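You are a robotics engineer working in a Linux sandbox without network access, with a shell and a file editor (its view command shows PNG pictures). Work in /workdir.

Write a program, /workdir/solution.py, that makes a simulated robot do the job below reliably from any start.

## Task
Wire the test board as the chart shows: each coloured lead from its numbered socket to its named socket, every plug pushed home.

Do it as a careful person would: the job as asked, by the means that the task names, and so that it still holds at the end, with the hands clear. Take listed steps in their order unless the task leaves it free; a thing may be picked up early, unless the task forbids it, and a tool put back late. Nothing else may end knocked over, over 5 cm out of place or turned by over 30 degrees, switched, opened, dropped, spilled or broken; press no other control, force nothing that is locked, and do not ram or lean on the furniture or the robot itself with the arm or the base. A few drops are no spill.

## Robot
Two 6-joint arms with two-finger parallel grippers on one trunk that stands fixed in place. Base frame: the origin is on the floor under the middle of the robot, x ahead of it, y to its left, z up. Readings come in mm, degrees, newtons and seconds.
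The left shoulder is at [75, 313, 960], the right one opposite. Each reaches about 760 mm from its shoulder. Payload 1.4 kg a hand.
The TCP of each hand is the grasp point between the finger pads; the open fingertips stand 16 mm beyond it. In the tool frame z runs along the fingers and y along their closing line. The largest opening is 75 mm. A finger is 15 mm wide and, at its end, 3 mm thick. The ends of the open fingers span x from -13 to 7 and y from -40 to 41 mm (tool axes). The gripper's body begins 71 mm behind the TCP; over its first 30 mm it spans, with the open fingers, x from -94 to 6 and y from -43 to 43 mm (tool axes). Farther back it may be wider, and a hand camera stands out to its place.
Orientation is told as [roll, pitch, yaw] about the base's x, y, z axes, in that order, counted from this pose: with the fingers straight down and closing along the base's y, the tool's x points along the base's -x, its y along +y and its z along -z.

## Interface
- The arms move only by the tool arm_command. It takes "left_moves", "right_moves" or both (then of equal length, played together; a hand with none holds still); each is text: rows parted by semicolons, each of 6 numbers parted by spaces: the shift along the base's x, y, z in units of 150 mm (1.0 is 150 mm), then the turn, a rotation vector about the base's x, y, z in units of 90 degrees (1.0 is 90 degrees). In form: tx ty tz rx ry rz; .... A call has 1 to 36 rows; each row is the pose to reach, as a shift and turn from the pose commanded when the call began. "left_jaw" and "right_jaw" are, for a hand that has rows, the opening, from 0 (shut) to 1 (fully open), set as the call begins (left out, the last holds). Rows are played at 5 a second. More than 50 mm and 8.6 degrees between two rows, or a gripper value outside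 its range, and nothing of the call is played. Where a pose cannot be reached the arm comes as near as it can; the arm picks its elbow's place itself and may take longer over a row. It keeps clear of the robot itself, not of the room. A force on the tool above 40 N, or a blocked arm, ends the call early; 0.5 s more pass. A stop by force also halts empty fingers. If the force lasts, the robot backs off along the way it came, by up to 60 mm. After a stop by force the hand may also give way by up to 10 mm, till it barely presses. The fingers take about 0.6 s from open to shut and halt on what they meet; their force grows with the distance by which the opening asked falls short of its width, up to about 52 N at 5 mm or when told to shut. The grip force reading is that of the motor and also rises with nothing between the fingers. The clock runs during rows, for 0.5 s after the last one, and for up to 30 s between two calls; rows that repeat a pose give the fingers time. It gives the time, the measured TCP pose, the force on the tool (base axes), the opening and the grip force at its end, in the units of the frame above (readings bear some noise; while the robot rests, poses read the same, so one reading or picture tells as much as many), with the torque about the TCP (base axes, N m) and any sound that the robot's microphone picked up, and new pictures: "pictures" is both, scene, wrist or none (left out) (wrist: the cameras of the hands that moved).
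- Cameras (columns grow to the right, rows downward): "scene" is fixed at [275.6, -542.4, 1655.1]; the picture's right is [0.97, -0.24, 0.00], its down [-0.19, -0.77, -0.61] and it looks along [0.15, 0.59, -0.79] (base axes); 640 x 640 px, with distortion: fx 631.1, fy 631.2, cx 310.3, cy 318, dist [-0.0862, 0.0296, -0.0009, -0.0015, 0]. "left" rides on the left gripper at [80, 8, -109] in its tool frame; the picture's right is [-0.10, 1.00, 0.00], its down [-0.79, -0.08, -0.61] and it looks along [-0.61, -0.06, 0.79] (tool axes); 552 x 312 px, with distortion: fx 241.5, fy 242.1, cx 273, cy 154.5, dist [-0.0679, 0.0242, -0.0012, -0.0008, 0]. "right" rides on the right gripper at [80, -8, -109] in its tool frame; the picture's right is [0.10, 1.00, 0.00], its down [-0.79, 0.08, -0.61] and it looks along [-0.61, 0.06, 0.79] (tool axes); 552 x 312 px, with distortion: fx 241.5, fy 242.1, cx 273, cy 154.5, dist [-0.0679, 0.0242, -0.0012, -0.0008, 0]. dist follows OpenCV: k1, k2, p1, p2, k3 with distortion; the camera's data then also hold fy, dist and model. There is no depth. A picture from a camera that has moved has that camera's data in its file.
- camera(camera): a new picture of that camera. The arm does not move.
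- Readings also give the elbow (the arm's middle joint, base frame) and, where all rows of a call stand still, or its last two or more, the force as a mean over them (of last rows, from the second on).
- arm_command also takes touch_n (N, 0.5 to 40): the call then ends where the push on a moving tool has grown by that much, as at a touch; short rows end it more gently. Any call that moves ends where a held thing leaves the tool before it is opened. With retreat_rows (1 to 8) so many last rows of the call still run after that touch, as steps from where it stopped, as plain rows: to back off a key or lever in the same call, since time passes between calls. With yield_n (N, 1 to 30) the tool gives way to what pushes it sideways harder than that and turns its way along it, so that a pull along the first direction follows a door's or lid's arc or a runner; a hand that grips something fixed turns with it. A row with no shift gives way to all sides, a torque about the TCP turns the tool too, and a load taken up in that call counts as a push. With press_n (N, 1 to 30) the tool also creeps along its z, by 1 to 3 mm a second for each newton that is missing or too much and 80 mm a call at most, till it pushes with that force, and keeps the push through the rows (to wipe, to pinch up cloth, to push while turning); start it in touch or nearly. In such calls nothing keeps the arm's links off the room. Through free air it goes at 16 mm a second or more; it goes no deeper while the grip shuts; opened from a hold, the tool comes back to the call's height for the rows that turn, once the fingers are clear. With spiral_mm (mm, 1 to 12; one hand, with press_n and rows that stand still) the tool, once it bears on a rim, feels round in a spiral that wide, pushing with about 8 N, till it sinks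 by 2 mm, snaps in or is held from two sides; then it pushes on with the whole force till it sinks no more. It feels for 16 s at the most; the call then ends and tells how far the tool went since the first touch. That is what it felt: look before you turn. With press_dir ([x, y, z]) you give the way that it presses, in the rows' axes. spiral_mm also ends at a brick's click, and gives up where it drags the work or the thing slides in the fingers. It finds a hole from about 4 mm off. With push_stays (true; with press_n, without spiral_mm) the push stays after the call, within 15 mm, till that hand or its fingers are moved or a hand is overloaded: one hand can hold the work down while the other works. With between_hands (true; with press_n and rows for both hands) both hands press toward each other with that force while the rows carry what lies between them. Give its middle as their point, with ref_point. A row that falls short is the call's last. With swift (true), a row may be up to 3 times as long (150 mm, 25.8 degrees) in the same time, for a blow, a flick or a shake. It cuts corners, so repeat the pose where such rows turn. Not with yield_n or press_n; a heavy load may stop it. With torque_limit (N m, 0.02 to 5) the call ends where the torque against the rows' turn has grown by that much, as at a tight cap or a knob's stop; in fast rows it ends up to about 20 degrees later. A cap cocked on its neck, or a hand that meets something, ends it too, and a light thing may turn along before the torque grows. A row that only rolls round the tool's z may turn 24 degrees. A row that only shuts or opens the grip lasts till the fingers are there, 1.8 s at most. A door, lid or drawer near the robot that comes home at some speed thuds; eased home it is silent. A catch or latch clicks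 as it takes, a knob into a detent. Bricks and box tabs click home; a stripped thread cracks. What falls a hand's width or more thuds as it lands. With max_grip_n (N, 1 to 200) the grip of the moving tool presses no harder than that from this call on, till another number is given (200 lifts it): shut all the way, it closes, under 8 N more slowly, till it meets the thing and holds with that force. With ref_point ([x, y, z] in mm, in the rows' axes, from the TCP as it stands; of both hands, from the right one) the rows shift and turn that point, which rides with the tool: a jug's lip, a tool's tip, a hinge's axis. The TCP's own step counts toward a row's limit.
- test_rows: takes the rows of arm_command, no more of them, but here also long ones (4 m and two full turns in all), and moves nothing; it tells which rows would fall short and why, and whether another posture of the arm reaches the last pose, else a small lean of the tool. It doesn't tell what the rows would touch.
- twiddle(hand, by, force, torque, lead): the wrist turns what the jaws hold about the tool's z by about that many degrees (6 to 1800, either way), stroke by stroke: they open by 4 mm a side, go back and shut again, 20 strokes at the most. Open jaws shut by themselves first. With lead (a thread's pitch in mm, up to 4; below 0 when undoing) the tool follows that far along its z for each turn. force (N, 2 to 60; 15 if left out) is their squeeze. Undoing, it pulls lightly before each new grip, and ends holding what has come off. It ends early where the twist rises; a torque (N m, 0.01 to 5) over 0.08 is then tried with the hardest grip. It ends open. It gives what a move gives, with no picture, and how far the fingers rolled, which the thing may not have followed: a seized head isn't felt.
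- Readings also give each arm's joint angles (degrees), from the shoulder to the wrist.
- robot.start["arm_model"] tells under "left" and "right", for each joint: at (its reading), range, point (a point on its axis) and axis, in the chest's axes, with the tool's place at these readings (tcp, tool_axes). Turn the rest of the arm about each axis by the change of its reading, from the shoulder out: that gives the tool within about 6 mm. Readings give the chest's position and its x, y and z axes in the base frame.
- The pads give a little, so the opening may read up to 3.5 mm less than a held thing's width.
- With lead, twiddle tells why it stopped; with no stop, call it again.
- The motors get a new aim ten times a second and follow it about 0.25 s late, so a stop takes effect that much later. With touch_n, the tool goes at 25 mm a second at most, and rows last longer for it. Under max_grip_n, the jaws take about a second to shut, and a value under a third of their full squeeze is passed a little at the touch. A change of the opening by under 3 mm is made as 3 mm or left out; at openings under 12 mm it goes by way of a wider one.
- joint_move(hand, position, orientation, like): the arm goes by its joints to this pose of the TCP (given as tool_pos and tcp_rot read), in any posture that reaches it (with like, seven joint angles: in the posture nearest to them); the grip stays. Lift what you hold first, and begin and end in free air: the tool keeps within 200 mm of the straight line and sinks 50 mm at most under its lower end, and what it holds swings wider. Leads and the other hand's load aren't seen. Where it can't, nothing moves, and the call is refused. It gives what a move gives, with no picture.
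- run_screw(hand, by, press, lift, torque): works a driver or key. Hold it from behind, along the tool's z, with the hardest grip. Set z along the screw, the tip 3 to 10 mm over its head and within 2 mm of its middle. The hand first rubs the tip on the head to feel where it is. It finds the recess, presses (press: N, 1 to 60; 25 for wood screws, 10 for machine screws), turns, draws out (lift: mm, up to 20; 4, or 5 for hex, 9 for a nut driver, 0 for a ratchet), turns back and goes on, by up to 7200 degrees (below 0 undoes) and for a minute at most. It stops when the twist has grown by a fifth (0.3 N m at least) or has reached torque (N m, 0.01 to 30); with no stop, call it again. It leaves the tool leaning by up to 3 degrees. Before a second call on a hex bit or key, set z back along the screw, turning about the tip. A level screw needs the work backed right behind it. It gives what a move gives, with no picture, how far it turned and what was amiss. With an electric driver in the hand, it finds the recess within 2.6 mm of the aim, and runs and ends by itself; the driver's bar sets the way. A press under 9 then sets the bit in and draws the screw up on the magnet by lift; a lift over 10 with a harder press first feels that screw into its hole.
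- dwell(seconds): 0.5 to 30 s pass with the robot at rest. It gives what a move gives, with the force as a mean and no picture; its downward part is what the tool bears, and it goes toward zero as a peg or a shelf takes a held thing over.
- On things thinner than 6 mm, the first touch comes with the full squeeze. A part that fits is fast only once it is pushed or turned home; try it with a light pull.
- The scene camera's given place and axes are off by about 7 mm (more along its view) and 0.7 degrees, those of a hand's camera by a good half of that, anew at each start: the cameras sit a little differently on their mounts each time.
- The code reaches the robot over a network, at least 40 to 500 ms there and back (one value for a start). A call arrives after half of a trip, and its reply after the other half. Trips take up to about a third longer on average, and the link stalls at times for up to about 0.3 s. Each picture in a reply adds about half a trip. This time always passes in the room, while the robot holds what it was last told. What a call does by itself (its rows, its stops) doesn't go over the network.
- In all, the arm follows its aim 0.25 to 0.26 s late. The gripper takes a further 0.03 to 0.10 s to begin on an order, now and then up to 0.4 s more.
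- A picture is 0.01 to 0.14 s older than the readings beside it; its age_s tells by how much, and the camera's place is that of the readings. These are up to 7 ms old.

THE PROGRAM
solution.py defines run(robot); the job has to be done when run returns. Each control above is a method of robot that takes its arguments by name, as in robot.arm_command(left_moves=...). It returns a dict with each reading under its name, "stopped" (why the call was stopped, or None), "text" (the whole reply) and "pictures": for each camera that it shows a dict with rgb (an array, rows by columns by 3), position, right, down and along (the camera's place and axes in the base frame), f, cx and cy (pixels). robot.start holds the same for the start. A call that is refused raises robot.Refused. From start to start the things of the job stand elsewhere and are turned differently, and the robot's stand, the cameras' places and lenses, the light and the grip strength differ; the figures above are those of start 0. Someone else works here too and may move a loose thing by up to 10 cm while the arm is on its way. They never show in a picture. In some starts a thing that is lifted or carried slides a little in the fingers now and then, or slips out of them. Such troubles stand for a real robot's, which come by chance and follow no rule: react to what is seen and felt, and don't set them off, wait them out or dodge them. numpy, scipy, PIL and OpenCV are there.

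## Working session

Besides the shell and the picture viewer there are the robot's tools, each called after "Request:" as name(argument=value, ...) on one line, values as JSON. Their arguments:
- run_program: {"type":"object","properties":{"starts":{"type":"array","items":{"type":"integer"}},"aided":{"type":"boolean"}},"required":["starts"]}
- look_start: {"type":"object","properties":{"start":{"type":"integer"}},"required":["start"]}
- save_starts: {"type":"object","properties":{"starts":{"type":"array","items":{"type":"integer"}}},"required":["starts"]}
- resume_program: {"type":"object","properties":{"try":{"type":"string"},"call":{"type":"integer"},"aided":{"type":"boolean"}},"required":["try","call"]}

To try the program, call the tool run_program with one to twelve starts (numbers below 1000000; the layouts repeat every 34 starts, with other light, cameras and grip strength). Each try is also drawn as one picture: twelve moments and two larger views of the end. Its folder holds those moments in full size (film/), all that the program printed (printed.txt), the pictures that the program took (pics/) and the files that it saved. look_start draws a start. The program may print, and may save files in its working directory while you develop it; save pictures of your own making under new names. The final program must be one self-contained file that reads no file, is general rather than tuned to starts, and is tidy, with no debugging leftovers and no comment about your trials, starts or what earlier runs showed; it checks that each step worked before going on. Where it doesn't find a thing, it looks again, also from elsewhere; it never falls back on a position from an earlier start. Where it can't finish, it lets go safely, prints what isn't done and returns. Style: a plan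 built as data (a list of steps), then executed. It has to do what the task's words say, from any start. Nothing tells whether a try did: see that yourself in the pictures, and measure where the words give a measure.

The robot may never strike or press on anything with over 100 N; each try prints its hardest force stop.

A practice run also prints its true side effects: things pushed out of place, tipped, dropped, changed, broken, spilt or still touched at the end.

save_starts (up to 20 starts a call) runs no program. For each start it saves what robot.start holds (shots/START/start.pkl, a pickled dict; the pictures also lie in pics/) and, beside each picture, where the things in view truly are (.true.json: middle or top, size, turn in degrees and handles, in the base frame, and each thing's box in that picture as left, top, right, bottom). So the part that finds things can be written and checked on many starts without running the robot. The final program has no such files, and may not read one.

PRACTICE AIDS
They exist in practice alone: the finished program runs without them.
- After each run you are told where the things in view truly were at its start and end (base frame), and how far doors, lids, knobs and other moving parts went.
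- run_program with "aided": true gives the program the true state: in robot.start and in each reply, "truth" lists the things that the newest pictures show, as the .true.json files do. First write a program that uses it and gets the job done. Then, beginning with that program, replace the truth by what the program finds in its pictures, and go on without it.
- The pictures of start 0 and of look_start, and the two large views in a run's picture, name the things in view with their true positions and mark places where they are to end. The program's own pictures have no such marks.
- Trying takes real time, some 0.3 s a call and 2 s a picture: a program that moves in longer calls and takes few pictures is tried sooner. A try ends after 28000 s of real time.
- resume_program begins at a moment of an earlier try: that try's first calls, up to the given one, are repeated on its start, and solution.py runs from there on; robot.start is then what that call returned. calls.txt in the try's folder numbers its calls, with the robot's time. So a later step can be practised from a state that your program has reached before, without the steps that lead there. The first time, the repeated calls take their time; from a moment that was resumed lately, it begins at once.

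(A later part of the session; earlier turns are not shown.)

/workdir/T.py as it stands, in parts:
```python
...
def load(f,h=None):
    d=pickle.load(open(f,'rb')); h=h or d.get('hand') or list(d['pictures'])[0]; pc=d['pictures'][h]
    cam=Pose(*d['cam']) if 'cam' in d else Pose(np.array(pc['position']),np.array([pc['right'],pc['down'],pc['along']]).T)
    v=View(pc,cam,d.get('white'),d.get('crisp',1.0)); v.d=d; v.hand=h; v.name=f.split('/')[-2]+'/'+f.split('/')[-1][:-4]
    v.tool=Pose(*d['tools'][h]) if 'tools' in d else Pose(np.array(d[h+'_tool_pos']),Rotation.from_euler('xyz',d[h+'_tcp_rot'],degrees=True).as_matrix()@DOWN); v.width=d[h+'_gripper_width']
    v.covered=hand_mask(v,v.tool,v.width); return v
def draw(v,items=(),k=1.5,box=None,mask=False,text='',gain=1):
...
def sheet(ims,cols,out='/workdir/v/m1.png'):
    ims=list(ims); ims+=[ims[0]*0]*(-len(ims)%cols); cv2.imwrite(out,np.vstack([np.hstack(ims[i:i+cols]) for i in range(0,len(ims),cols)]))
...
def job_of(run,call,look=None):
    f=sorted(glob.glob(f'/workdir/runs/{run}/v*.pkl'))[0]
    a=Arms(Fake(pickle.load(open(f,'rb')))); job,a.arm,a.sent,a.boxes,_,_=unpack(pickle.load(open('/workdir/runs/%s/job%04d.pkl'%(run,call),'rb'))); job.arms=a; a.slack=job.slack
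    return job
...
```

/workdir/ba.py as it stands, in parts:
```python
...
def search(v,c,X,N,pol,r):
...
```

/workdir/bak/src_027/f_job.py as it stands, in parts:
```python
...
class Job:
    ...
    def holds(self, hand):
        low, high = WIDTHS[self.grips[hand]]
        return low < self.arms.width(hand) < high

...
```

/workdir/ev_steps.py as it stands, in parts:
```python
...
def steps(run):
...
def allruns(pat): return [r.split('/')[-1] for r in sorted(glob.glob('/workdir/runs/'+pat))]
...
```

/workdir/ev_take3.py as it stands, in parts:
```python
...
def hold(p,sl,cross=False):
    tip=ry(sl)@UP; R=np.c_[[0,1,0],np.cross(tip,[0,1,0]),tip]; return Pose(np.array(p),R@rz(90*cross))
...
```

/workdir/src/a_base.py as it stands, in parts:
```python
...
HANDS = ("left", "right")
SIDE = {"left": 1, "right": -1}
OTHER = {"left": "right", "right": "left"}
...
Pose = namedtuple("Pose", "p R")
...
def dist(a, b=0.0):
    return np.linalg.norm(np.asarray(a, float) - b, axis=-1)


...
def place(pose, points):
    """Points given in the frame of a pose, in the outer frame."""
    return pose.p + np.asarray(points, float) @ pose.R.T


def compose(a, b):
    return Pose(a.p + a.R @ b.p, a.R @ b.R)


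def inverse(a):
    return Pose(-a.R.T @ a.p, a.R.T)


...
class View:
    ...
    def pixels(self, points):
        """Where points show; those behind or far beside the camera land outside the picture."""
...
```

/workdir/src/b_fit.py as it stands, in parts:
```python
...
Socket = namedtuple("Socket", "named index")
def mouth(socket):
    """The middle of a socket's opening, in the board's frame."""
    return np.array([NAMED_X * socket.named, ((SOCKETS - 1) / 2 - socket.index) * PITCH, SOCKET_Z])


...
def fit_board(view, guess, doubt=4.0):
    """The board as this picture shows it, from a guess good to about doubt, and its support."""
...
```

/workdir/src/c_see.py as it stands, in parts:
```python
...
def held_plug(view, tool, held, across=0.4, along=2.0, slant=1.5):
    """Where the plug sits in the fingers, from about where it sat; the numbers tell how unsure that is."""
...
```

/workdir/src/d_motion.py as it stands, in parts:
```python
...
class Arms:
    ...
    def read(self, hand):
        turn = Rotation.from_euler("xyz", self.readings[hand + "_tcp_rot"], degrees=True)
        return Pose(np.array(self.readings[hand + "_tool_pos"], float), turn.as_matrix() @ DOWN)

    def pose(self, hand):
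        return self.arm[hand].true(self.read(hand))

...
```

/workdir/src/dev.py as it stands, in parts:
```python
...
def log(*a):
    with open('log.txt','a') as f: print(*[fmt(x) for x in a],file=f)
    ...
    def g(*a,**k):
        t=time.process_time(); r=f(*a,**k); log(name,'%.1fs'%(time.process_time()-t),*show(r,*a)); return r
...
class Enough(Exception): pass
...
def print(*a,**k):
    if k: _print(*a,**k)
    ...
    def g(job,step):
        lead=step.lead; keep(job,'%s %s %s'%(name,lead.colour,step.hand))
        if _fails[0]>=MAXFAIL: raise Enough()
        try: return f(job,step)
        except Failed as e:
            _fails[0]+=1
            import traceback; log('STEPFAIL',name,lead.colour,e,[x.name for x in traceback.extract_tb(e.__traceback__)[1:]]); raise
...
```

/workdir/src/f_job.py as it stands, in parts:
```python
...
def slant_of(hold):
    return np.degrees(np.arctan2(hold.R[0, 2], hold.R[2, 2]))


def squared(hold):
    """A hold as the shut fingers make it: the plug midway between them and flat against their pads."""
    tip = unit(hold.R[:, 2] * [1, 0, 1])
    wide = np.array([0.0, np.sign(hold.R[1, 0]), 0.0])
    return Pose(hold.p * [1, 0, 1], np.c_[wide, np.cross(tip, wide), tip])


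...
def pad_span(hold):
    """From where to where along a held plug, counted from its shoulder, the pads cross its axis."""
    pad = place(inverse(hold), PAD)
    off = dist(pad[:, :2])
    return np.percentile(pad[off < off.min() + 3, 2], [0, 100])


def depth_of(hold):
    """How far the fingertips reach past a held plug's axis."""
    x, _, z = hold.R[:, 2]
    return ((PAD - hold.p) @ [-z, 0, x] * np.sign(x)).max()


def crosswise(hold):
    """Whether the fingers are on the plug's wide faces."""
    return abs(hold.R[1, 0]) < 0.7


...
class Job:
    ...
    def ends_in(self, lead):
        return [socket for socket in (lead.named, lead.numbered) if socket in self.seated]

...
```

View /workdir/v/m1.png

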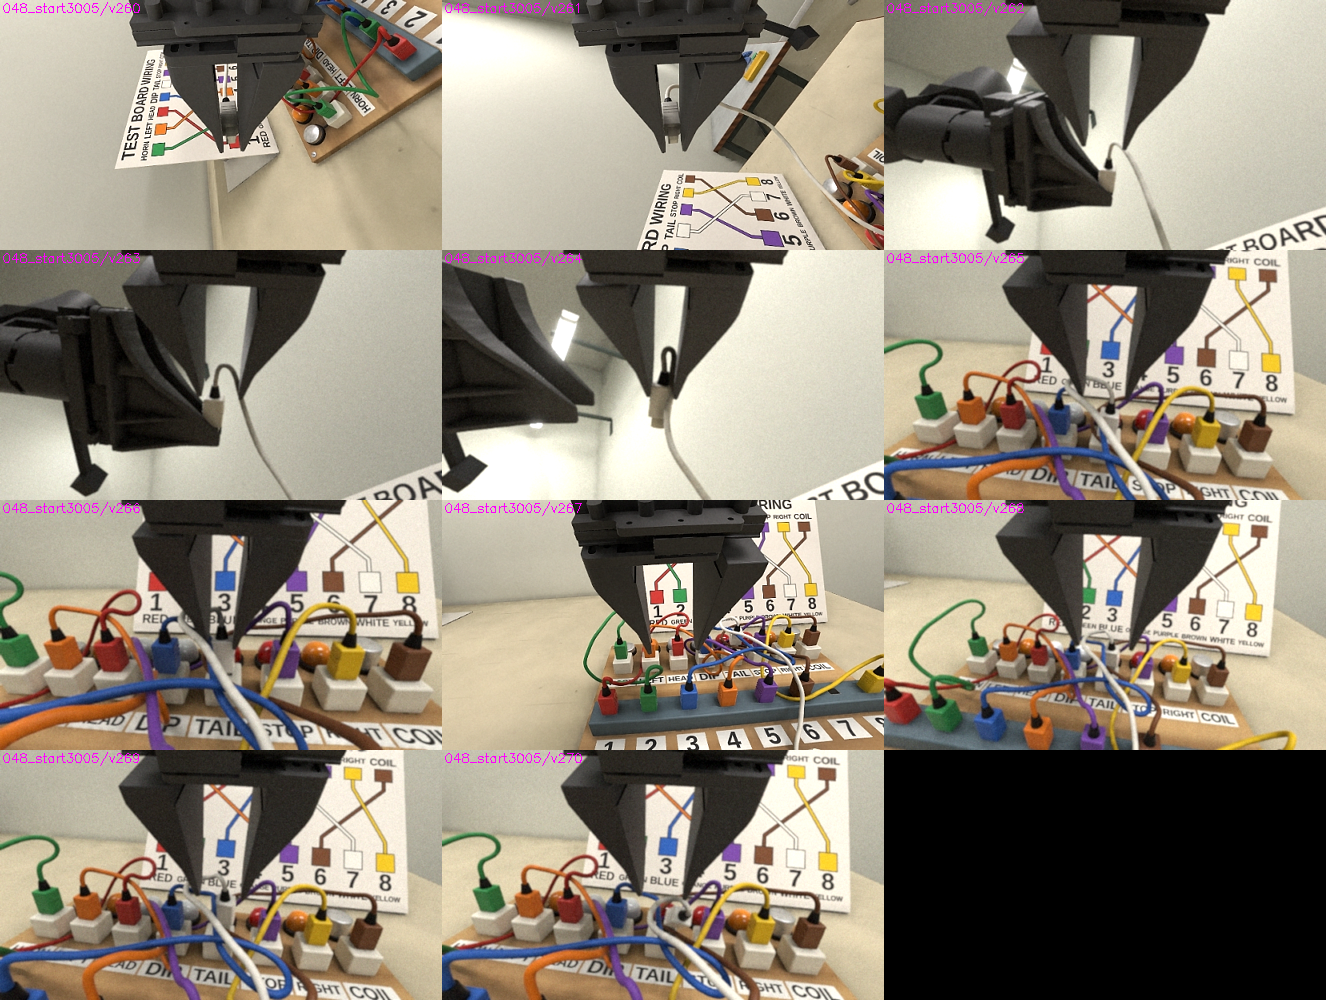

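```bash
cd /workdir; cat > endpics.py <<'E'
exec(open('T.py').read())
ims=[]
for run in sys.argv[1:]:
    L=open(f'runs/{run}/log.txt').read().split('\nEND')[-1]
    fs=[f'runs/{run}/v{int(n):03d}.pkl' for n in re.findall(r'  look \w (\d+)',L)]
    call=int(sorted(glob.glob(f'runs/{run}/job*.pkl'))[-1][-8:-4]); job=job_of(run,call)
    V=[load(f) for f in fs]
    for h in HANDS:
        v=next((v for v in V if v.hand==h),V[0]); u=v.pixels(place(job.board,[50,SIDE[h]*70,35])).round().astype(int)
        ims.append(draw(v,k=2.2,box=(u[0]-150,u[1]-75,u[0]+150,u[1]+75),gain=1.2))
sheet(ims,2)
E
python3 endpics.py 048_start3005 048_start3003 048_start3008 048_start3001;  ./K 048_start3005 1446 70 . 170 | tail -n +18 | head -8; ./K 048_start3005 1460 30 . 170 | head -12
```

```text
mv l [283.1 427.1 1002.9] [0.1 -0.4 0.1] err [3.1 -2.9 2.9] F [0.11 -0.29 0.2] w 34.1
mv l [283.1 427.1 1002.8] [0.1 -0.4 0.1] err [3.1 -2.9 2.8] F [0.09 0.04 -0.11] w 34.1
plug_near 54.14 d [0.2 0.1 0.1] turn 1.3 [429.6 72.9 788.4] wide 89 lean 1
seen_in orange False 3 0.08
plug_near 65.58 d [1.1 0 1.4] turn 2.15 [523.1 -14.4 789.4] wide 88 lean 2
seen_in purple True 5 1.4
plug_near 54.67 d [-0 -0.3 0.2] turn 1.22 [428.2 30.1 788.4] wide 88 lean 1
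seen_in purple False 4 0.16
plug_near 97.38 d [0.3 -0.2 0.5] turn 1.91 [520.4 -97.8 788.5] wide 89 lean 2
seen_in brown True 7 0.53
plug_near 63.69 d [0.1 -0.1 -0.1] turn 1.91 [427.4 -11.2 788.1] wide 89 lean 2
seen_in brown False 5 -0.06
plug_near NONE
seen_in white True 4 None
```

View /workdir/v/m1.png

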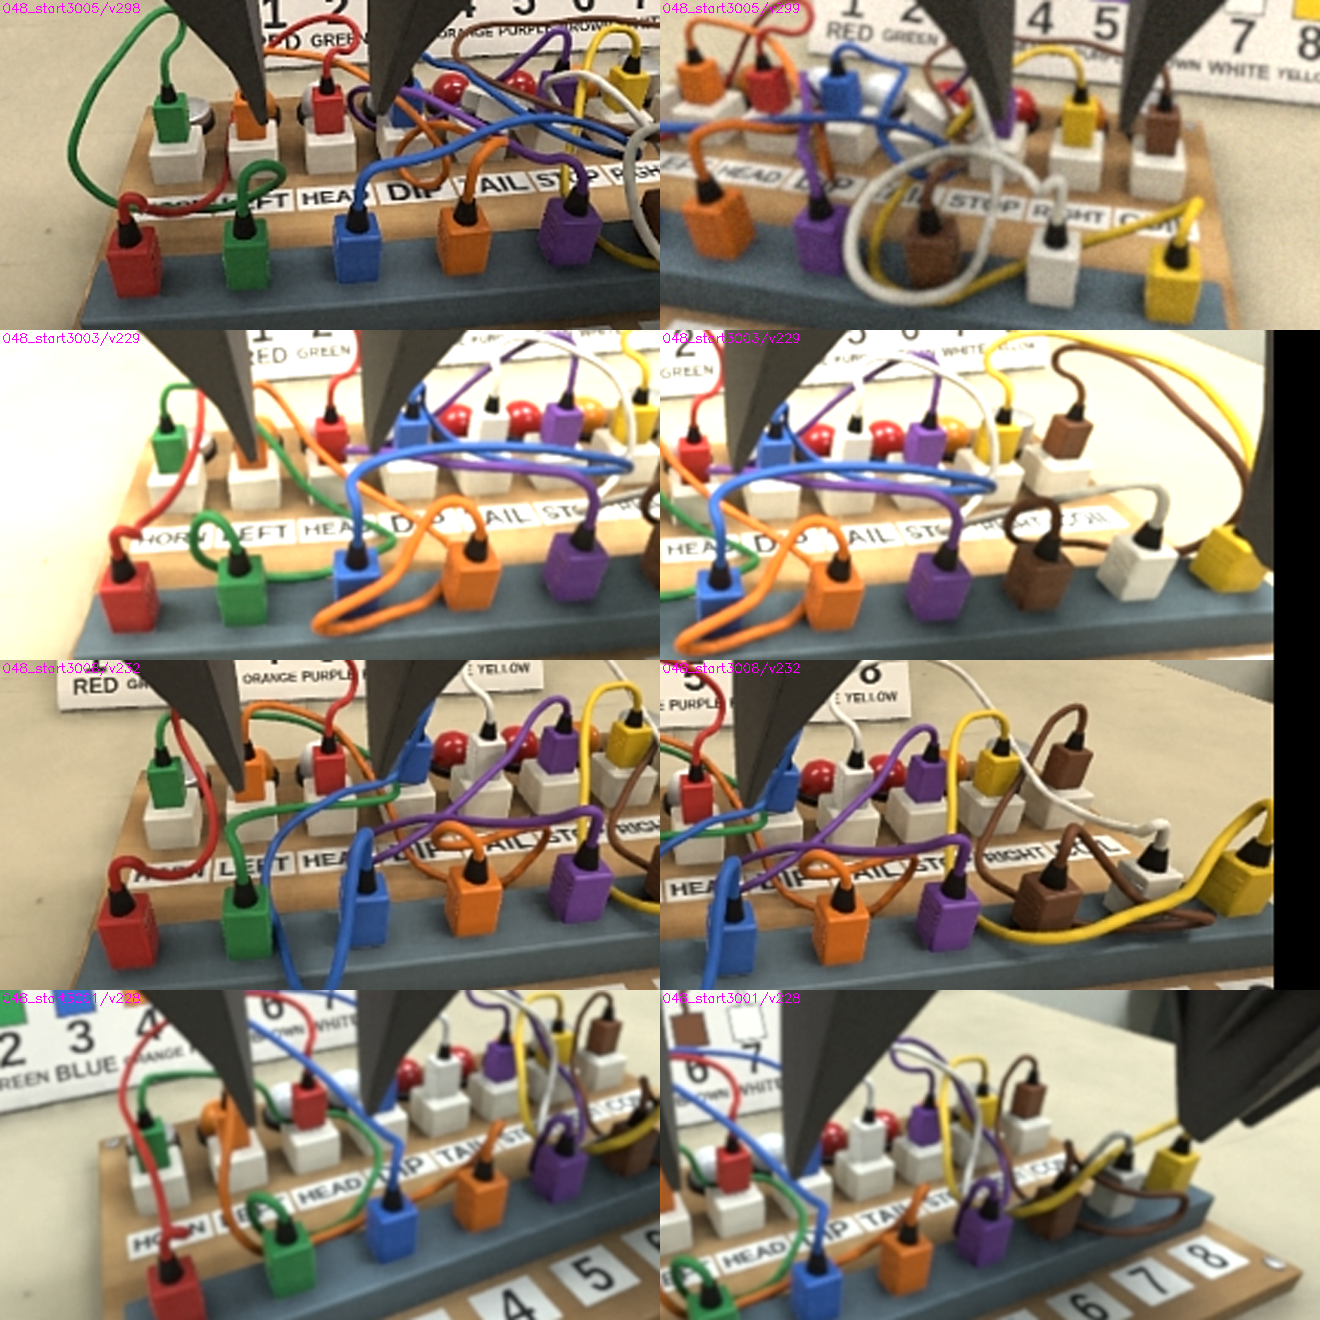

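```bash
cd /workdir; cat ev_steps.py | head -40; cat > ev_neck.py <<'E'
exec(open('T.py').read())
rows=[]
for d in sorted(glob.glob('runs/04[4568]_*')):
    run=d.split('/')[-1]; L=open(d+'/log.txt').read().split('\n')
    keeps=[(i,l.split()) for i,l in enumerate(L) if l.startswith('KEEP')]+[(len(L),None)]
    for k,((i,w),(j,w2)) in enumerate(zip(keeps,keeps[1:])):
        if w[1]!='take_from_helper' or not w2: continue
        job=job_of(run,int(w[5])); A=w[3]; B=OTHER[A]; g=job.holds[B]; body=L[i:j]
        fail=any(l.startswith('STEPFAIL') for l in body)
        mv=[l for l in body if l.startswith('  mv '+A[0])]
        ws=[float(re.search(r' w (\S+)',l)[1]) for l in mv]; errs=[dist(eval(re.search(r'err (\[.*?\])',l)[1])) for l in mv]
        c=next((n for n in range(len(ws)) if ws[n]<22),None)
        j2=job_of(run,int(w2[5])); h=j2.holds.get(A)
        nxt=L[j:keeps[k+2][0]] if k+2<len(keeps) else []
        f2=[l[9:60] for l in nxt if l.startswith('STEPFAIL')]
        rows.append((run[4:],int(w[5]),crosswise(g),g.p[0],g.p[2],slant_of(g),pad_span(g)[0],c is not None and ws[c],c is not None and errs[c],fail,h is not None and depth_of(h),h is not None and pad_span(h)[1],h is not None and slant_of(h),f2))
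pickle.dump(rows,open('neck.pkl','wb'))
for cw in (False,True):
    R=[r for r in rows if r[2]==cw]; ok=[r for r in R if not r[9]]
    print('cross',cw,len(R),'fails',len(R)-len(ok),'first close good',sum(14.3<r[7]<15.85 for r in R))
    for name,i in (('err',8),('depth',10),('front',11)): print('  ',name,np.percentile([r[i] for r in ok],[2,10,50,90,98]))
for r in rows:
    if r[2] or r[9] or r[13] or r[11]<-13 : print(*[round(x,1) if isinstance(x,float) else x for x in r])
E
python3 ev_neck.py
```

```text
import re,sys,glob,numpy as np
def steps(run):
    out=[]
    for l in open(f'/workdir/runs/{run}/log.txt'):
        if l.startswith('KEEP'):
            w=l.split()
            if w[1]=='end': out.append(dict(act='end',L=[],fail=None,col='',hand='',call=0,run=run)); continue
            out.append(dict(act=w[1],col=w[2],hand=w[3],call=int(w[5]),L=[],fail=None,run=run,two=l.count(':')>3))
        elif out:
            if l.startswith('STEPFAIL'): out[-1]['fail']=l.strip(); out[-1]['nf']=len(out[-1]['L'])
            out[-1]['L'].append(l)
    return out
def allruns(pat): return [r.split('/')[-1] for r in sorted(glob.glob('/workdir/runs/'+pat))]
def W(l): return float(re.search(r' w (\S+)',l)[1])
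if __name__=='__main__':
    R=[];P=[]
    for run in allruns(sys.argv[1]):
        S=steps(run)
        for i,s in enumerate(S[:-1]):
            if s['act']=='catch' and not s['fail']:
                w=W([l for l in s['L'] if l.startswith('  mv')][-1]); n=S[i+1]; nn=S[i+2] if i+2<len(S) else None
                h=[l.split() for l in (nn['L'] if nn and nn['act']=='take_from_helper' and not n['fail'] else []) if l.startswith('held_plug')]
                R.append((w,run[-4:],s['call'],(n['fail'] or '')[17:50],(nn and nn['fail'] or '')[26:60],' '.join(h[0][2:8]) if h else ''))
            if s['act']=='plug_in':
                h=[l.split() for l in s['L'] if l.startswith('held_plug')]; b=[float(l.split()[-1]) for l in s['L'] if l.startswith('lower')]
                if h and b: P.append((float(h[0][2]),run[-4:],s['call'],len(b),b[:4],' '.join(h[0][3:8]),(s['fail'] or '')[17:50]))
    print(np.unique([r[0] for r in R],return_counts=True))
    for r in sorted(R):
        if not (15<=r[0]<=15.5 or 13<=r[0]<=13.5) or r[3] or r[4]: print(*r)
    print(len(P),np.percentile([p[0] for p in P],[2,5,10,25,50,90]),np.bincount([p[3] for p in P]))
    for p in sorted(P):
        if p[0]<30 or p[3]>3 or (p[3]>1 and p[4][0]<-6): print(*p)
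cross False 174 fails 6 first close good 164
   err [0.9 1.2 2.7 5.2 6.4]
   depth [ 5.5  6.3  7.6  8.9 10.1]
   front [-15.4 -13.8 -11.8  -9.7  -8.3]
cross True 79 fails 5 first close good 72
   err [0.5 0.9 2.7 4.8 8.1]
   depth [6.2 6.7 7.7 8.6 9.6]
   front [-16.5 -14.9 -12.7  -9.4  -8.7]
start2040 203 True -8.7 7.4 90.0 -5.2 15.4 1.0 False 7.0 -11.2 32.4 []
start2040 298 False -6.8 10.6 95.0 -5.0 15.1 3.0 False 6.0 -15.1 26.1 []
start2040 371 True -7.8 7.4 89.9 -6.1 15.1 1.0 False 6.5 -13.8 32.3 []
start2040 500 True -6.1 11.6 95.3 -5.1 3.1 10.3 False 6.3 -7.5 32.0 []
start2040 580 False -8.1 8.0 90.5 -5.3 15.0 1.5 False 7.6 -10.0 33.6 ['plug_in purple the plug has slipped in the left han']
start2040 769 False -9.0 9.7 95.0 -3.3 15.1 1.3 False 10.2 -9.6 27.5 ["catch purple the hanging plug was not found ['catch"]
start2040 831 False -6.1 10.6 95.0 -5.6 15.4 1.7 False 7.4 -10.5 30.4 ["catch purple the hanging plug was not found ['catch"]
start2040 952 False -6.6 10.6 95.1 -5.1 15.0 1.0 False 6.8 -15.6 31.4 ["catch purple the hanging plug was not found ['catch"]
start2045 246 False -6.6 10.3 94.8 -5.3 15.3 2.9 False 7.8 -12.2 24.2 ['catch green the plug has slipped in the left hand [']
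start2045 375 False -5.1 12.0 110.1 -4.8 15.3 1.5 False 6.9 -13.8 23.5 []
start2050 89 False -7.5 10.4 95.0 -4.4 15.2 1.2 False 7.6 -13.5 25.0 []
start2050 148 False -10.3 7.2 76.1 -5.4 15.2 2.7 False 7.3 -14.0 32.2 []
start2050 228 False -7.5 10.5 95.2 -4.2 15.2 2.3 False 8.2 -13.1 24.6 []
start2050 286 True -7.9 7.8 90.0 -5.6 15.2 1.5 False 7.5 -13.5 36.6 []
start2050 610 True -8.7 8.0 89.7 -4.8 15.2 1.2 False 8.0 -14.8 31.9 []
start2050 694 False -7.9 11.1 95.5 -3.6 15.2 2.7 False 7.2 -14.2 25.0 []
start2050 761 True -8.2 7.7 90.2 -5.3 15.2 3.6 False 8.5 -12.9 32.6 []
start2050 1081 True -7.6 7.6 90.0 -6.3 15.2 3.3 False 7.5 -14.7 34.9 []
start2050 1239 False 3.9 14.3 -71.1 -2.7 15.2 1.7 False 7.3 -13.1 24.4 []
start2055 151 True -9.5 8.4 89.8 -3.5 15.6 0.4 False 7.5 -9.1 34.2 []
start2055 301 True -10.0 8.2 89.7 -3.5 15.1 0.7 False 7.4 -12.1 34.8 []
start2055 376 False 1.4 11.6 -66.4 -5.4 15.1 3.5 False 8.5 -13.8 24.3 []
start2055 799 True -6.6 10.8 94.9 -4.9 15.1 2.1 False 7.1 -17.3 25.3 []
start2055 863 False -8.0 7.9 90.0 -5.5 16.9 2.1 True False False False []
start2055 898 False -9.7 7.9 89.3 -4.2 16.9 0.7 False 7.5 -12.2 35.1 ['plug_in brown the plug has slipped in the right han']
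start2994 150 True -9.0 6.9 89.9 -5.4 15.9 5.2 True False False False ["pick_up orange a move was stopped ['pick_up', 'grip"]
start2994 293 False -7.1 10.6 95.0 -4.6 16.4 3.6 False 10.8 -15.5 21.8 []
start2994 438 True -6.0 10.0 111.0 -4.7 15.3 3.6 False 7.2 -9.0 34.4 []
start2994 603 False -9.3 6.9 76.2 -6.9 15.0 5.8 False 6.3 -13.4 34.9 []
start2994 685 False -7.2 10.4 94.9 -4.7 15.2 5.2 False 7.8 -13.1 24.2 []
start2994 761 True -7.1 7.3 90.2 -6.8 15.1 6.1 False 5.9 -14.6 36.2 []
start2994 917 True -8.2 7.7 90.1 -5.3 15.1 2.8 False 8.4 -12.1 34.7 []
start2994 1086 False -11.2 6.3 75.9 -5.0 15.0 3.1 False 7.5 -14.7 31.4 []
start2994 1170 False 1.4 12.0 -66.3 -5.5 15.2 5.2 False 7.1 -13.4 24.5 []
start2995 140 True -9.3 7.6 89.7 -4.7 15.2 1.0 False 8.6 -13.4 32.4 []
start2995 308 True -8.2 7.4 90.1 -5.7 15.2 2.2 False 7.5 -15.5 34.6 []
start2995 407 False -6.8 11.1 95.1 -4.8 15.2 1.4 False 9.4 -13.2 23.8 []
start2995 467 True -8.2 7.9 89.9 -5.3 15.2 1.4 False 8.2 -14.1 31.9 []
start2995 625 True -8.1 7.8 90.1 -5.3 15.2 3.7 False 9.3 -11.9 33.3 []
start2995 778 False 1.2 12.2 -67.0 -5.9 15.2 3.6 False 6.4 -14.8 25.2 []
start2995 843 True -8.7 8.2 89.8 -4.8 15.2 2.2 False 7.9 -11.6 33.2 []
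start2995 908 False 1.7 11.8 -66.9 -5.2 15.2 6.3 False 7.3 -13.1 25.8 []
start2995 978 True -8.9 7.6 89.7 -5.1 15.6 4.2 False 8.4 -12.0 33.8 []
start2995 1091 False 1.8 11.8 -66.5 -5.2 15.2 9.3 False 6.7 -13.1 24.7 []
start2995 1162 True -8.7 7.2 89.6 -5.2 15.6 8.2 False 8.7 -10.5 34.2 []
start2995 1331 True -9.2 7.3 89.6 -4.7 15.2 7.9 False 7.3 -13.5 32.5 []
start2999 140 True -8.5 7.5 90.0 -5.5 15.4 3.7 False 6.2 -11.8 33.7 []
start2999 231 False -6.5 10.6 95.2 -5.2 15.2 3.7 False 8.5 -13.5 24.0 []
start2999 288 True -8.1 8.4 90.3 -4.9 14.9 1.0 False 6.3 -10.8 37.2 []
start2999 384 False -6.0 10.9 94.9 -5.5 16.6 0.9 True False False False []
start2999 631 True -8.8 7.9 90.2 -4.6 15.4 0.9 False 8.4 -14.0 34.8 []
start2999 787 True -8.6 7.8 90.2 -4.9 15.4 0.8 False 8.1 -13.2 33.6 []
start2999 863 False 2.4 11.9 -66.8 -4.6 15.2 6.5 False 7.7 -13.5 24.3 []
start2999 985 False -1.7 14.0 -60.4 -9.5 14.9 5.4 False 7.6 -16.5 25.4 []
start2999 1044 True -8.1 8.0 90.2 -5.3 15.4 3.3 False 7.1 -11.4 35.3 []
start2999 1134 False -6.9 11.0 95.0 -4.6 15.0 3.5 False 8.8 -11.6 25.1 ['catch white the plug has slipped in the left hand [']
start2999 1265 False -6.8 11.0 95.2 -4.7 15.2 4.8 False 8.1 -9.3 25.0 ["catch white a pose is out of reach ['catch', 'trave"]
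start2999 1310 False -5.7 9.9 95.1 -6.3 15.4 3.5 False 7.6 -10.6 25.2 ["catch white a pose is out of reach ['catch', 'trave"]
start2999 1415 False -7.1 10.9 95.2 -4.5 15.2 2.9 False 9.0 -9.2 25.4 ["catch white the hanging plug was not found ['catch'"]
start2999 1513 False -6.4 11.0 95.1 -5.1 15.1 3.7 False 7.3 -10.2 25.0 ["catch white the hanging plug was not found ['catch'"]
start3000 156 True -8.5 7.4 89.9 -5.4 15.1 1.9 False 8.2 -11.8 32.0 []
start3000 317 True -9.3 8.1 90.0 -4.1 14.9 3.6 False 8.6 -14.4 32.4 []
start3000 461 True -8.1 7.5 89.8 -5.9 15.1 0.9 False 6.7 -12.0 34.3 []
start3000 612 False -11.6 7.3 76.2 -3.5 14.9 2.4 False 6.6 -13.5 35.6 []
start3000 829 False 1.4 12.4 -66.7 -5.7 15.5 1.8 False 7.7 -14.8 24.4 []
start3000 958 False 2.5 12.5 -66.5 -4.4 15.1 3.5 False 6.4 -15.2 26.1 []
start3000 1024 True -8.4 8.4 90.0 -4.6 15.1 3.4 False 8.1 -14.3 32.7 []
start3000 1203 True -9.2 7.5 89.9 -4.7 15.1 3.1 False 7.7 -14.9 35.2 []
start2998 87 False -7.3 11.2 95.3 -4.1 15.2 1.9 False 6.2 -13.0 25.7 []
start2998 158 True -8.9 7.4 90.1 -5.0 15.6 2.0 False 8.0 -12.6 34.5 []
start2998 308 True -9.1 7.6 89.9 -4.8 15.2 0.5 False 7.7 -12.0 32.4 []
start2998 467 False -10.8 7.1 76.2 -4.9 15.2 2.2 True False False False []
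start2998 781 True -8.0 8.0 90.0 -5.5 15.2 2.1 False 8.4 -14.6 34.3 []
start2998 1005 True -8.2 7.3 90.2 -5.7 14.8 3.6 False 6.7 -17.1 33.9 []
start2998 1343 True -8.9 8.3 90.4 -4.5 15.2 5.5 False 7.7 -13.5 33.9 []
start2998 1671 True -9.0 7.8 90.5 -4.5 15.6 6.5 False 10.4 -11.1 33.0 []
start3004 143 True -9.2 7.7 89.9 -4.3 15.4 0.8 False 7.4 -11.9 32.8 []
start3004 293 True -9.1 8.1 89.8 -4.4 15.1 2.5 False 7.5 -12.6 33.7 []
start3004 491 True -9.0 7.6 90.0 -4.9 15.4 2.6 False 6.8 -11.0 32.8 []
start3004 641 True -8.8 7.9 90.0 -4.7 15.4 3.1 False 8.4 -12.7 31.8 []
start3004 942 True -8.3 7.6 90.2 -5.6 15.1 2.2 False 7.7 -10.9 33.9 []
start3004 1101 True -8.3 8.1 90.7 -5.1 15.4 3.1 False 8.3 -8.8 34.0 []
start3004 1253 True -8.2 7.8 90.2 -5.3 15.4 2.7 False 8.2 -11.1 31.1 []
start3012 152 True -9.0 7.7 89.9 -4.5 15.1 4.3 False 8.5 -12.7 32.6 []
start3012 420 True -8.8 7.3 89.7 -5.1 15.4 2.3 False 7.0 -12.6 32.8 []
start3012 526 False -6.2 11.6 94.8 -5.0 16.2 1.1 True False False False []
start3012 613 True -8.8 7.5 89.9 -5.1 15.4 3.5 False 8.5 -9.3 36.5 []
start3012 781 True -9.1 7.3 89.7 -4.8 15.1 4.6 False 7.7 -12.9 33.2 []
start3012 1092 True -8.1 7.9 89.9 -5.4 16.8 4.9 False 6.9 -12.8 33.9 []
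start3012 1218 False 2.5 11.9 -67.4 -4.5 15.1 3.1 False 6.7 -13.1 25.6 []
start3012 1286 True -7.4 8.7 96.9 -5.1 15.4 4.6 False 6.5 -13.9 35.3 []
start3012 1377 False -7.5 10.9 95.1 -4.0 15.1 1.8 False 5.4 -14.0 31.7 []
start3012 1457 True -9.7 7.8 89.6 -3.8 15.4 4.6 False 8.0 -8.6 34.3 []
start3014 153 True -8.8 7.8 90.0 -4.6 15.4 3.5 False 7.9 -12.8 32.2 []
start3014 245 False -7.0 10.1 94.7 -5.0 15.4 1.7 False 8.5 -13.8 24.2 []
start3014 318 True -9.4 8.0 90.0 -4.1 15.1 1.8 False 8.1 -12.9 33.6 []
start3014 479 True -8.2 8.3 89.8 -5.3 False False True False False False []
start3014 494 True -10.1 10.0 88.0 -2.5 15.6 2.1 False 9.4 -9.2 36.3 []
start3014 648 True -8.3 8.0 90.0 -5.2 15.1 2.7 False 7.7 -13.8 33.3 []
start3014 805 True -9.1 7.4 89.8 -4.9 15.1 1.8 False 7.3 -15.9 33.6 []
start3014 875 False 2.1 11.8 -66.2 -4.9 15.1 5.8 False 6.0 -13.7 25.8 []
start3014 938 False -7.3 11.7 94.9 -3.9 17.0 3.7 True False False False []
start3014 1238 False -9.3 8.1 90.1 -4.2 15.1 2.4 False 7.7 -12.3 24.2 ["catch red a move was stopped ['catch', 'try_catch',"]
start3014 1285 False -5.7 11.0 95.0 -5.8 15.1 5.7 False 8.6 -12.9 23.2 ["catch red a move was stopped ['catch', 'try_catch',"]
start3014 1331 False -6.7 9.5 95.0 -5.6 15.4 7.4 False 8.2 -13.7 23.2 ["catch red a move was stopped ['catch', 'try_catch',"]
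start3014 1619 False -11.2 7.5 75.7 -3.9 16.3 4.6 True False False False []
start3014 1801 True -10.0 7.8 89.7 -3.5 15.6 6.1 False 7.3 -9.6 34.2 []
start3001 309 True -11.6 8.0 90.1 -2.4 15.4 0.9 False 8.9 -13.3 28.9 []
start3001 611 True -10.5 8.6 89.4 -3.0 15.4 4.3 False 7.8 -15.2 29.0 []
start3001 810 True -8.4 9.2 87.2 -4.7 15.0 2.8 False 9.8 -15.1 28.7 []
start3001 1110 True -11.2 8.9 91.1 -1.7 15.4 3.6 False 7.1 -13.0 30.9 []
start3003 90 False -6.2 11.4 95.4 -5.2 15.2 2.7 False 7.8 -13.4 25.7 []
start3003 154 True -7.9 7.2 90.8 -6.0 15.6 0.8 False 6.9 -14.7 32.9 []
start3003 248 False -6.2 11.7 95.2 -5.0 15.2 2.1 False 7.0 -13.4 25.3 []
start3003 310 True -10.0 9.8 90.5 -2.4 15.2 1.5 False 7.2 -13.6 33.0 []
start3003 405 False -6.8 10.7 95.2 -4.7 15.0 2.0 False 7.8 -14.3 23.6 []
start3003 466 True -10.2 6.9 89.7 -4.2 15.0 2.1 False 7.4 -15.7 33.0 []
start3003 927 False -10.0 8.2 82.7 -4.4 15.0 2.5 False 8.0 -13.0 33.8 []
start3003 1040 True 1.0 13.0 -79.1 -5.1 15.4 3.1 False 9.0 -11.9 23.3 []
start3003 1131 True -9.2 8.6 89.9 -3.8 15.4 2.7 False 8.0 -11.1 35.4 []
start3003 1201 False 1.2 15.2 -59.7 -6.6 15.0 0.7 False 6.6 -15.3 25.2 []
start3005 446 True -5.9 8.4 89.9 -7.1 6.0 3.1 True False False False ['take_from_helper purple the plug was not seen in th']
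start3005 465 True -5.3 8.0 89.0 -8.3 False False True False False False ['take_from_helper purple the plug could not be hande']
start3005 475 True -5.0 7.4 90.2 -8.9 5.9 7.6 True False False False []
start3005 596 False -11.9 8.6 74.9 -2.4 15.1 2.4 False 6.8 -15.4 34.2 []
start3005 772 True -11.0 10.4 89.1 -1.3 15.3 1.8 False 7.5 -11.3 34.1 []
start3005 925 True -10.1 9.2 89.1 -2.9 15.7 0.5 False 7.6 -12.7 33.5 []
start3005 1413 True -10.2 8.5 87.6 -3.3 15.3 3.8 False 8.0 -13.0 35.1 ['plug_in white the plug has slipped in the right han']
start3008 155 True -9.7 9.1 86.0 -3.5 15.4 2.8 False 8.3 -12.4 32.4 []
start3008 314 True -10.1 8.5 88.7 -3.4 15.1 1.6 False 7.3 -12.1 34.1 []
start3008 555 False -5.7 11.1 95.1 -5.7 15.1 2.3 False 8.4 -14.1 23.6 []
start3008 612 True -10.4 8.6 89.3 -3.1 15.1 0.9 False 8.0 -11.9 33.0 []
start3008 793 True -11.1 8.5 88.2 -2.4 15.4 2.2 False 7.6 -12.6 32.7 []
start3008 1108 True -10.5 9.3 90.3 -2.3 15.4 2.3 False 8.0 -9.1 34.1 []
```

```bash
cd /workdir; sed -n '/^def board_edges/,/^def label_white/p' src/b_fit.py | tail -n +12; sed -n '/^def plug_model/,/^def /p' src/b_fit.py | head -50
```

```text
    for index in range(SOCKETS):
        near, far = mouth(Socket(False, index))[:2], mouth(Socket(True, index))[:2]
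        outline(NUMBER_LABEL + near, 0, 1, "fbrl", 4)
        outline(NAME_LABEL + near, 0, 1, "fb", 4)
        outline(NAME_LABEL + near, 0, 1, "rl", 2)
        outline(HOLE + far, SOCKET_Z, -1, "fbrl", 3)
        outline(BLOCK[:, :2] + far, SOCKET_Z, 1, "brl", 3)
        rows += [[*far + BLOCK[0, :2] * [1, side], z, *UP, 1, side, 0] for side in (1, -1) for z in (4.5, 11, 17.5)]
    outline(BAR, 0, -1, "f", 24)
    outline(BAR, SOCKET_Z, -1, "b", 24)
    outline(BAR, SOCKET_Z, -1, "rl", 4)
    return np.split(np.array(rows, float), 3, axis=1)


BOARD_EDGES = board_edges()


def board_model(eye):
    points, along, bright = BOARD_EDGES
    boxes = [BAR] + [BLOCK + mouth(Socket(True, index)) * [1, 1, 0] for index in range(SOCKETS)]
    hidden = np.any([box_hides(eye[:, None], points, low + 0.6, high - 0.6) for low, high in boxes], 0)
    return Edges(points, along, 1.0 - hidden, bright)


def fit_board(view, guess, doubt=4.0):
    """The board as this picture shows it, from a guess good to about doubt, and its support."""
    steps = (-1.5, 0, 1.5)
    starts = guess.p + doubt * np.array(list(itertools.product(steps, steps, (0,))))
    p, R, support = fit_poses([view], starts, np.tile(guess.R, (len(starts), 1, 1)), board_model, guess,
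                              spread_of(2 * doubt, doubt / 2), (7, 6, 5, 4, 3, 2, 1.5, 1.5))
    best = support.argmax()
    return Pose(p[best], R[best]), support[best]


def crispness(view, board):
    """How strongly a picture shows the board's edges, as a share of what a bright, sharp camera does."""
    edges = board_model(place(inverse(board), [view.pose.p]))
    points = place(board, edges.points)
    strength = trace_edges(view, points, edges.along @ board.R.T, 1.5)[2]
    return np.clip(np.median(strength[(edges.weight[0] > 0) & view.shows(view.pixels(points))]) / 70, 0.5, 1.0)


def seek_board(view):
    """Finds the board anywhere on the table, by its blue bar and white labels on brown wood.

    The camera may look some degrees off its readings, so several leans of it are tried.
    """
    warmth = np.log((view.rgb[..., 0] + 8) / (view.rgb[..., 2] + 8))
    warmth = np.clip(warmth - np.median(warmth[view.covered == 0]), -0.5, 0.5) * (view.covered == 0)
    cell, half = 4.0, np.array([112.0, 200.0])
    around = np.stack(np.mgrid[-half[0]:half[0]:cell, -half[1]:half[1]:cell], -1)
    kernels = {}
    for yaw in range(-18, 19, 3):
        x, y = np.moveaxis(around @ rz(yaw)[:2, :2], -1, 0)
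        on_wood = (x > WOOD[0, 0]) & (np.abs(y) < WOOD[1, 1])
        label = (x > NUMBER_LABEL[0, 0]) & (x < NUMBER_LABEL[1, 0]) & (np.abs(wrap(y - PITCH / 2, PITCH)) < NUMBER_LABEL[1, 1])
        label |= (x > NAME_LABEL[0, 0]) & (x < NAME_LABEL[1, 0])
        low = on_wood * ((x < BAR[0, 0] - 2) | ((x > 42) & (x < 80))) - 2.0 * label * (np.abs(y) < 168)
        kernels[yaw] = (low.astype(np.float32), -np.float32((np.abs(x) < BAR[1, 0]) & (np.abs(y) < BAR[1, 1])))
    ground = np.stack(np.mgrid[120:780:cell, -480:600:cell], -1)
    found = []
    for a, b in itertools.product(range(-8, 9, 4), repeat=2):
        lean = Pose(view.pose.p - rx(a) @ ry(b) @ view.pose.p, rx(a) @ ry(b))
        flats = []
        for z in (BOARD_Z, BOARD_Z + SOCKET_Z):
            pixels = view.pixels(place(lean, np.dstack([ground, np.full(ground.shape[:2], z)])))
            flats.append(np.float32(view.sample(pixels, np.float32(warmth)) * view.inside(pixels)))
        for yaw, pair in kernels.items():
            score = sum(cv2.matchTemplate(flat, kernel, cv2.TM_CCORR) for flat, kernel in zip(flats, pair))
            i, j = np.unravel_index(score.argmax(), score.shape)
            found.append((score[i, j], compose(lean, Pose(np.r_[ground[i, j] + half, BOARD_Z], rz(yaw)))))
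    found.sort(key=lambda item: -item[0])
    best = max((fit_board(view, guess, 6.0) for _, guess in found[:6]), key=lambda item: item[1])[0]
    return max((fit_board(view, shifted(best, k * PITCH * best.R[:, 1])) for k in range(-3, 4)), key=lambda item: item[1])


# ---------------------------------------------------------------- the plug
# Its frame: origin in the middle of the body's shoulder, z toward the tip, x along the body's wider side.

BODY = np.array([[-8.0, -7.0, -24.0], [8.0, 7.0, 0.0]])
TIP = np.array([[-5.25, -3.75, 0.0], [5.25, 3.75, 8.5]])
TIP_END = np.array([3.6, 2.9, 10.0])
ROUNDING, BOOT_END, BOOT_RADII = 1.2, -33.0, (4.5, 2.9)


def plug_edges():
    """Rows of point, direction, the normals of the two faces that meet there, and the rounding."""
    rows = []

    def edge(a, b, first, second, count, radius=0.0):
        first, second = unit(first), unit(second)
        for t in (np.arange(count) + 0.8) / (count + 0.6):
            rows.append(np.r_[a + t * (b - a) - radius * (first + second), unit(b - a), first, second, radius])

    for sx, sy in itertools.product((1, -1), repeat=2):
        for (low, high), count, radius in ((BODY, 6, ROUNDING), (TIP, 3, 0.0)):
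            corner = high * [sx, sy, 0]
            edge(corner + UP * low[2], corner + UP * high[2], (sx, 0, 0), (0, sy, 0), count, radius)
    for axis, sign in itertools.product((0, 1), (1, -1)):
        out, across = sign * np.eye(3)[axis], np.eye(3)[1 - axis]
        for half, z, first, second, radius in ((BODY[1], BODY[0, 2], out, -UP, ROUNDING), (BODY[1], 0, out, UP, ROUNDING),
                                               (TIP[1], 0, out, out, 0.0), (TIP[1], TIP[1, 2], out, out + UP, 0.0),
                                               (TIP_END, TIP_END[2], out + UP, UP, 0.0)):
            middle, span = out * half[axis] + UP * z, across * half[1 - axis]
            edge(middle - span, middle + span, first, second, 4 if radius else 3, radius)
    return np.split(np.array(rows), [3, 6, 9, 12], axis=1)


PLUG_EDGES = plug_edges()


def plug_model(eye):
    points, along, first, second, radius = PLUG_EDGES
    way = unit(eye[:, None] - points)
    facing = np.stack([(way * first).sum(-1), (way * second).sum(-1)])
    front, outline = facing.max(0), facing.min(0) < 0
    inner = 0.4 * np.clip(facing.min(0) / 0.2 - 1, 0, 1)
    weight = np.clip(front / 0.1, 0, 1) * np.where(outline | (first == second).all(1), 1.0, inner)
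    grazing = unit(np.cross(way, along))
    grazing *= np.sign((grazing * (first + second)).sum(-1, keepdims=True))
    points = points + radius * np.where(outline[..., None], grazing, unit(first + second))
    sideways, toward = unit(np.cross(eye, UP))[:, None], unit(eye * [1, 1, 0])[:, None]
    t, sign = np.array([0.25, 0.55, 0.85] * 2)[:, None], np.repeat([1, -1], 3)[:, None]
    slant = sideways * sign * (BOOT_RADII[1] - BOOT_RADII[0]) + UP * (BOOT_END - BODY[0, 2])
    boot = sideways * sign * BOOT_RADII[0] + UP * BODY[0, 2] + t * slant
    points = np.concatenate([points, boot, toward * BOOT_RADII[1] + UP * BOOT_END], 1)
    along = np.concatenate([np.broadcast_to(along, way.shape), unit(slant), sideways], 1)
    weight = np.c_[weight, np.ones((len(eye), len(t))), np.full(len(eye), 2.0)]
    for (low, high), margin in ((BODY, 0.7), (TIP, 0.3)):
        weight = weight * ~box_hides(eye[:, None], points, low + margin, high - margin)
    return Edges(points, along, weight, None)
def plug_model(eye):
    points, along, first, second, radius = PLUG_EDGES
    way = unit(eye[:, None] - points)
    facing = np.stack([(way * first).sum(-1), (way * second).sum(-1)])
    front, outline = facing.max(0), facing.min(0) < 0
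    inner = 0.4 * np.clip(facing.min(0) / 0.2 - 1, 0, 1)
    weight = np.clip(front / 0.1, 0, 1) * np.where(outline | (first == second).all(1), 1.0, inner)
    grazing = unit(np.cross(way, along))
    grazing *= np.sign((grazing * (first + second)).sum(-1, keepdims=True))
    points = points + radius * np.where(outline[..., None], grazing, unit(first + second))
    sideways, toward = unit(np.cross(eye, UP))[:, None], unit(eye * [1, 1, 0])[:, None]
    t, sign = np.array([0.25, 0.55, 0.85] * 2)[:, None], np.repeat([1, -1], 3)[:, None]
    slant = sideways * sign * (BOOT_RADII[1] - BOOT_RADII[0]) + UP * (BOOT_END - BODY[0, 2])
    boot = sideways * sign * BOOT_RADII[0] + UP * BODY[0, 2] + t * slant
    points = np.concatenate([points, boot, toward * BOOT_RADII[1] + UP * BOOT_END], 1)
    along = np.concatenate([np.broadcast_to(along, way.shape), unit(slant), sideways], 1)
    weight = np.c_[weight, np.ones((len(eye), len(t))), np.full(len(eye), 2.0)]
    for (low, high), margin in ((BODY, 0.7), (TIP, 0.3)):
        weight = weight * ~box_hides(eye[:, None], points, low + margin, high - margin)
    return Edges(points, along, weight, None)
```

```bash
cd /workdir; cat > ev_stand.py <<'E'
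exec(open('T.py').read())
D=[x for x in pickle.load(open('sock.pkl','rb')) if x['run'][:3] in('048','046')]
out=[]
for x in D:
    job=job_of(x['run'],x['call']); h=x['hand']; s=Socket(*x['s'])
    v0=load(f"runs/{x['run']}/v{x['looks'][0]:03d}.pkl"); v=load(f"runs/{x['run']}/v{x['looks'][-1]:03d}.pkl")
    p=held_plug(v0,v0.tool,job.holds[h],across=1.0,along=3.0,slant=3.0); hold=squared(p.pose) if p.support>20 else job.holds[h]; hold=Pose(p.pose.p,hold.R)
    b,sup=fit_board(v,job.board,2.0); q=held_plug(v,v.tool,hold,along=0.8)
    eye,sh=place(inverse(b),[v.pose.p,compose(v.tool,q.pose).p]); m=mouth(s)
    at=eye+(sh-eye)*(m[0]-eye[0])/(sh[0]-eye[0])-m
    out.append((s.named,at[2],at[1],sup,q.support,x['run'][-4:],x['call'],len(x['looks'])))
for n in (True,False):
    z=np.array([o[1] for o in out if o[0]==n]); y=np.array([o[2] for o in out if o[0]==n]); print(n,len(z),np.sort(z),'\n y',np.percentile(y,[2,10,50,90,98]),'board sup',np.percentile([o[3] for o in out if o[0]==n],[2,10,50]))
E
time python3 ev_stand.py
```

```text
True 65 [ 5.3  5.4  5.5  5.5  5.6  5.6  5.7  5.7  5.9  5.9  6.   6.   6.   6.4  6.5  6.6  6.7  6.9  7.1  7.2  7.2  7.5  7.6  7.6  7.7  7.8  7.8  7.8  7.9  7.9  8.   8.   8.1
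  8.1  8.1  8.2  8.2  8.3  8.4  8.4  8.4  8.4  8.4  8.5  8.5  8.5  8.6  8.6  8.6  8.6  8.6  8.7  8.7  8.7  8.8  8.8  8.8  8.9  9.   9.1  9.1  9.3  9.4  9.6 10.5] 
 y [-1.3 -1.  -0.3  0.7  1. ] board sup [ 62.2  89.1 135.1]
False 64 [ 3.5  4.8  4.9  5.1  5.1  5.3  5.5  5.5  5.6  5.7  6.   6.2  6.2  6.2  6.4  6.4  6.7  6.8  6.9  7.   7.2  7.2  7.3  7.3  7.4  7.4  7.5  7.5  7.5  7.6  7.7  7.7  7.7
  7.7  7.8  7.8  8.   8.   8.1  8.1  8.1  8.1  8.2  8.2  8.3  8.3  8.5  8.5  8.5  8.6  8.6  8.6  8.6  8.7  8.7  8.7  8.8  8.9  8.9  9.2 10.7 12.3 13.6 85.4] 
 y [-1.7 -1.  -0.2  0.6  1. ] board sup [248.3 277.6 466.3]
real	0m31.378s
user	0m29.508s
sys	0m1.475s
```

```bash
cd /workdir; python3 - <<'E'
from ev_steps import *
exec(open('T.py').read())
for run in allruns('04[2-8]_*'):
    S=steps(run); out=[]
    for i,s in enumerate(S):
        if s['act'] in('pull_out','pick_up','press_again'):
            try: j=job_of(run,s['call'])
            except Exception as e: continue
            if j.ends_in(j.lead): out.append('%s/%s/n%d%s'%(s['act'][:4],s['col'][:2],len(j.seated),'!'+s['fail'].split(' ',3)[3][:22] if s['fail'] else ''))
    if out: print(run,out)
b=[(float(l.split()[-1]),any('True' in m for m in s['L'][k:k+14] if m.startswith('push_home'))) for run in allruns('04[4-8]_*') for s in steps(run) if s['act']=='plug_in' for k,l in enumerate(s['L']) if l.startswith('lower')]
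for ok in (True,False): print(ok,np.percentile([x for x,o in b if o==ok],[2,10,50,90,98,100]),sum(o==ok for x,o in b))
E
```

```text
042_start19 ['pull/wh/n15']
042_start4 ['pull/re/n11']
044_start2040 ['pick/pu/n5!it is not where it was', "pick/pu/n5!its plug was missed ['", 'pull/pu/n5']
044_start2050 ['pull/pu/n11']
044_start2055 ["pick/br/n7!it was not found ['pic", "pick/br/n7!it was not found ['pic", "pull/br/n7!its plug was missed ['", 'pick/br/n7']
045_start2994 ["pick/or/n1!a move was stopped ['p", "pick/or/n1!a move was stopped ['p", 'pull/or/n1']
046_start2998 ['pres/pu/n16!its plug is no longer ', 'pull/pu/n15']
048_start3005 ['pull/pu/n5', 'pull/wh/n15!the plug has slipped i', "pull/wh/n15!its plug was missed ['", "pull/wh/n15!its plug was missed ['", 'pick/wh/n15']
048_start3008 ["pres/bl/n16!its plug was missed ['"]
True [-13.8 -11.7  -7.   -3.8  -2.    1.9] 224
False [-12.9  -9.9  -4.6  -1.2  -0.5   0.7] 158
```

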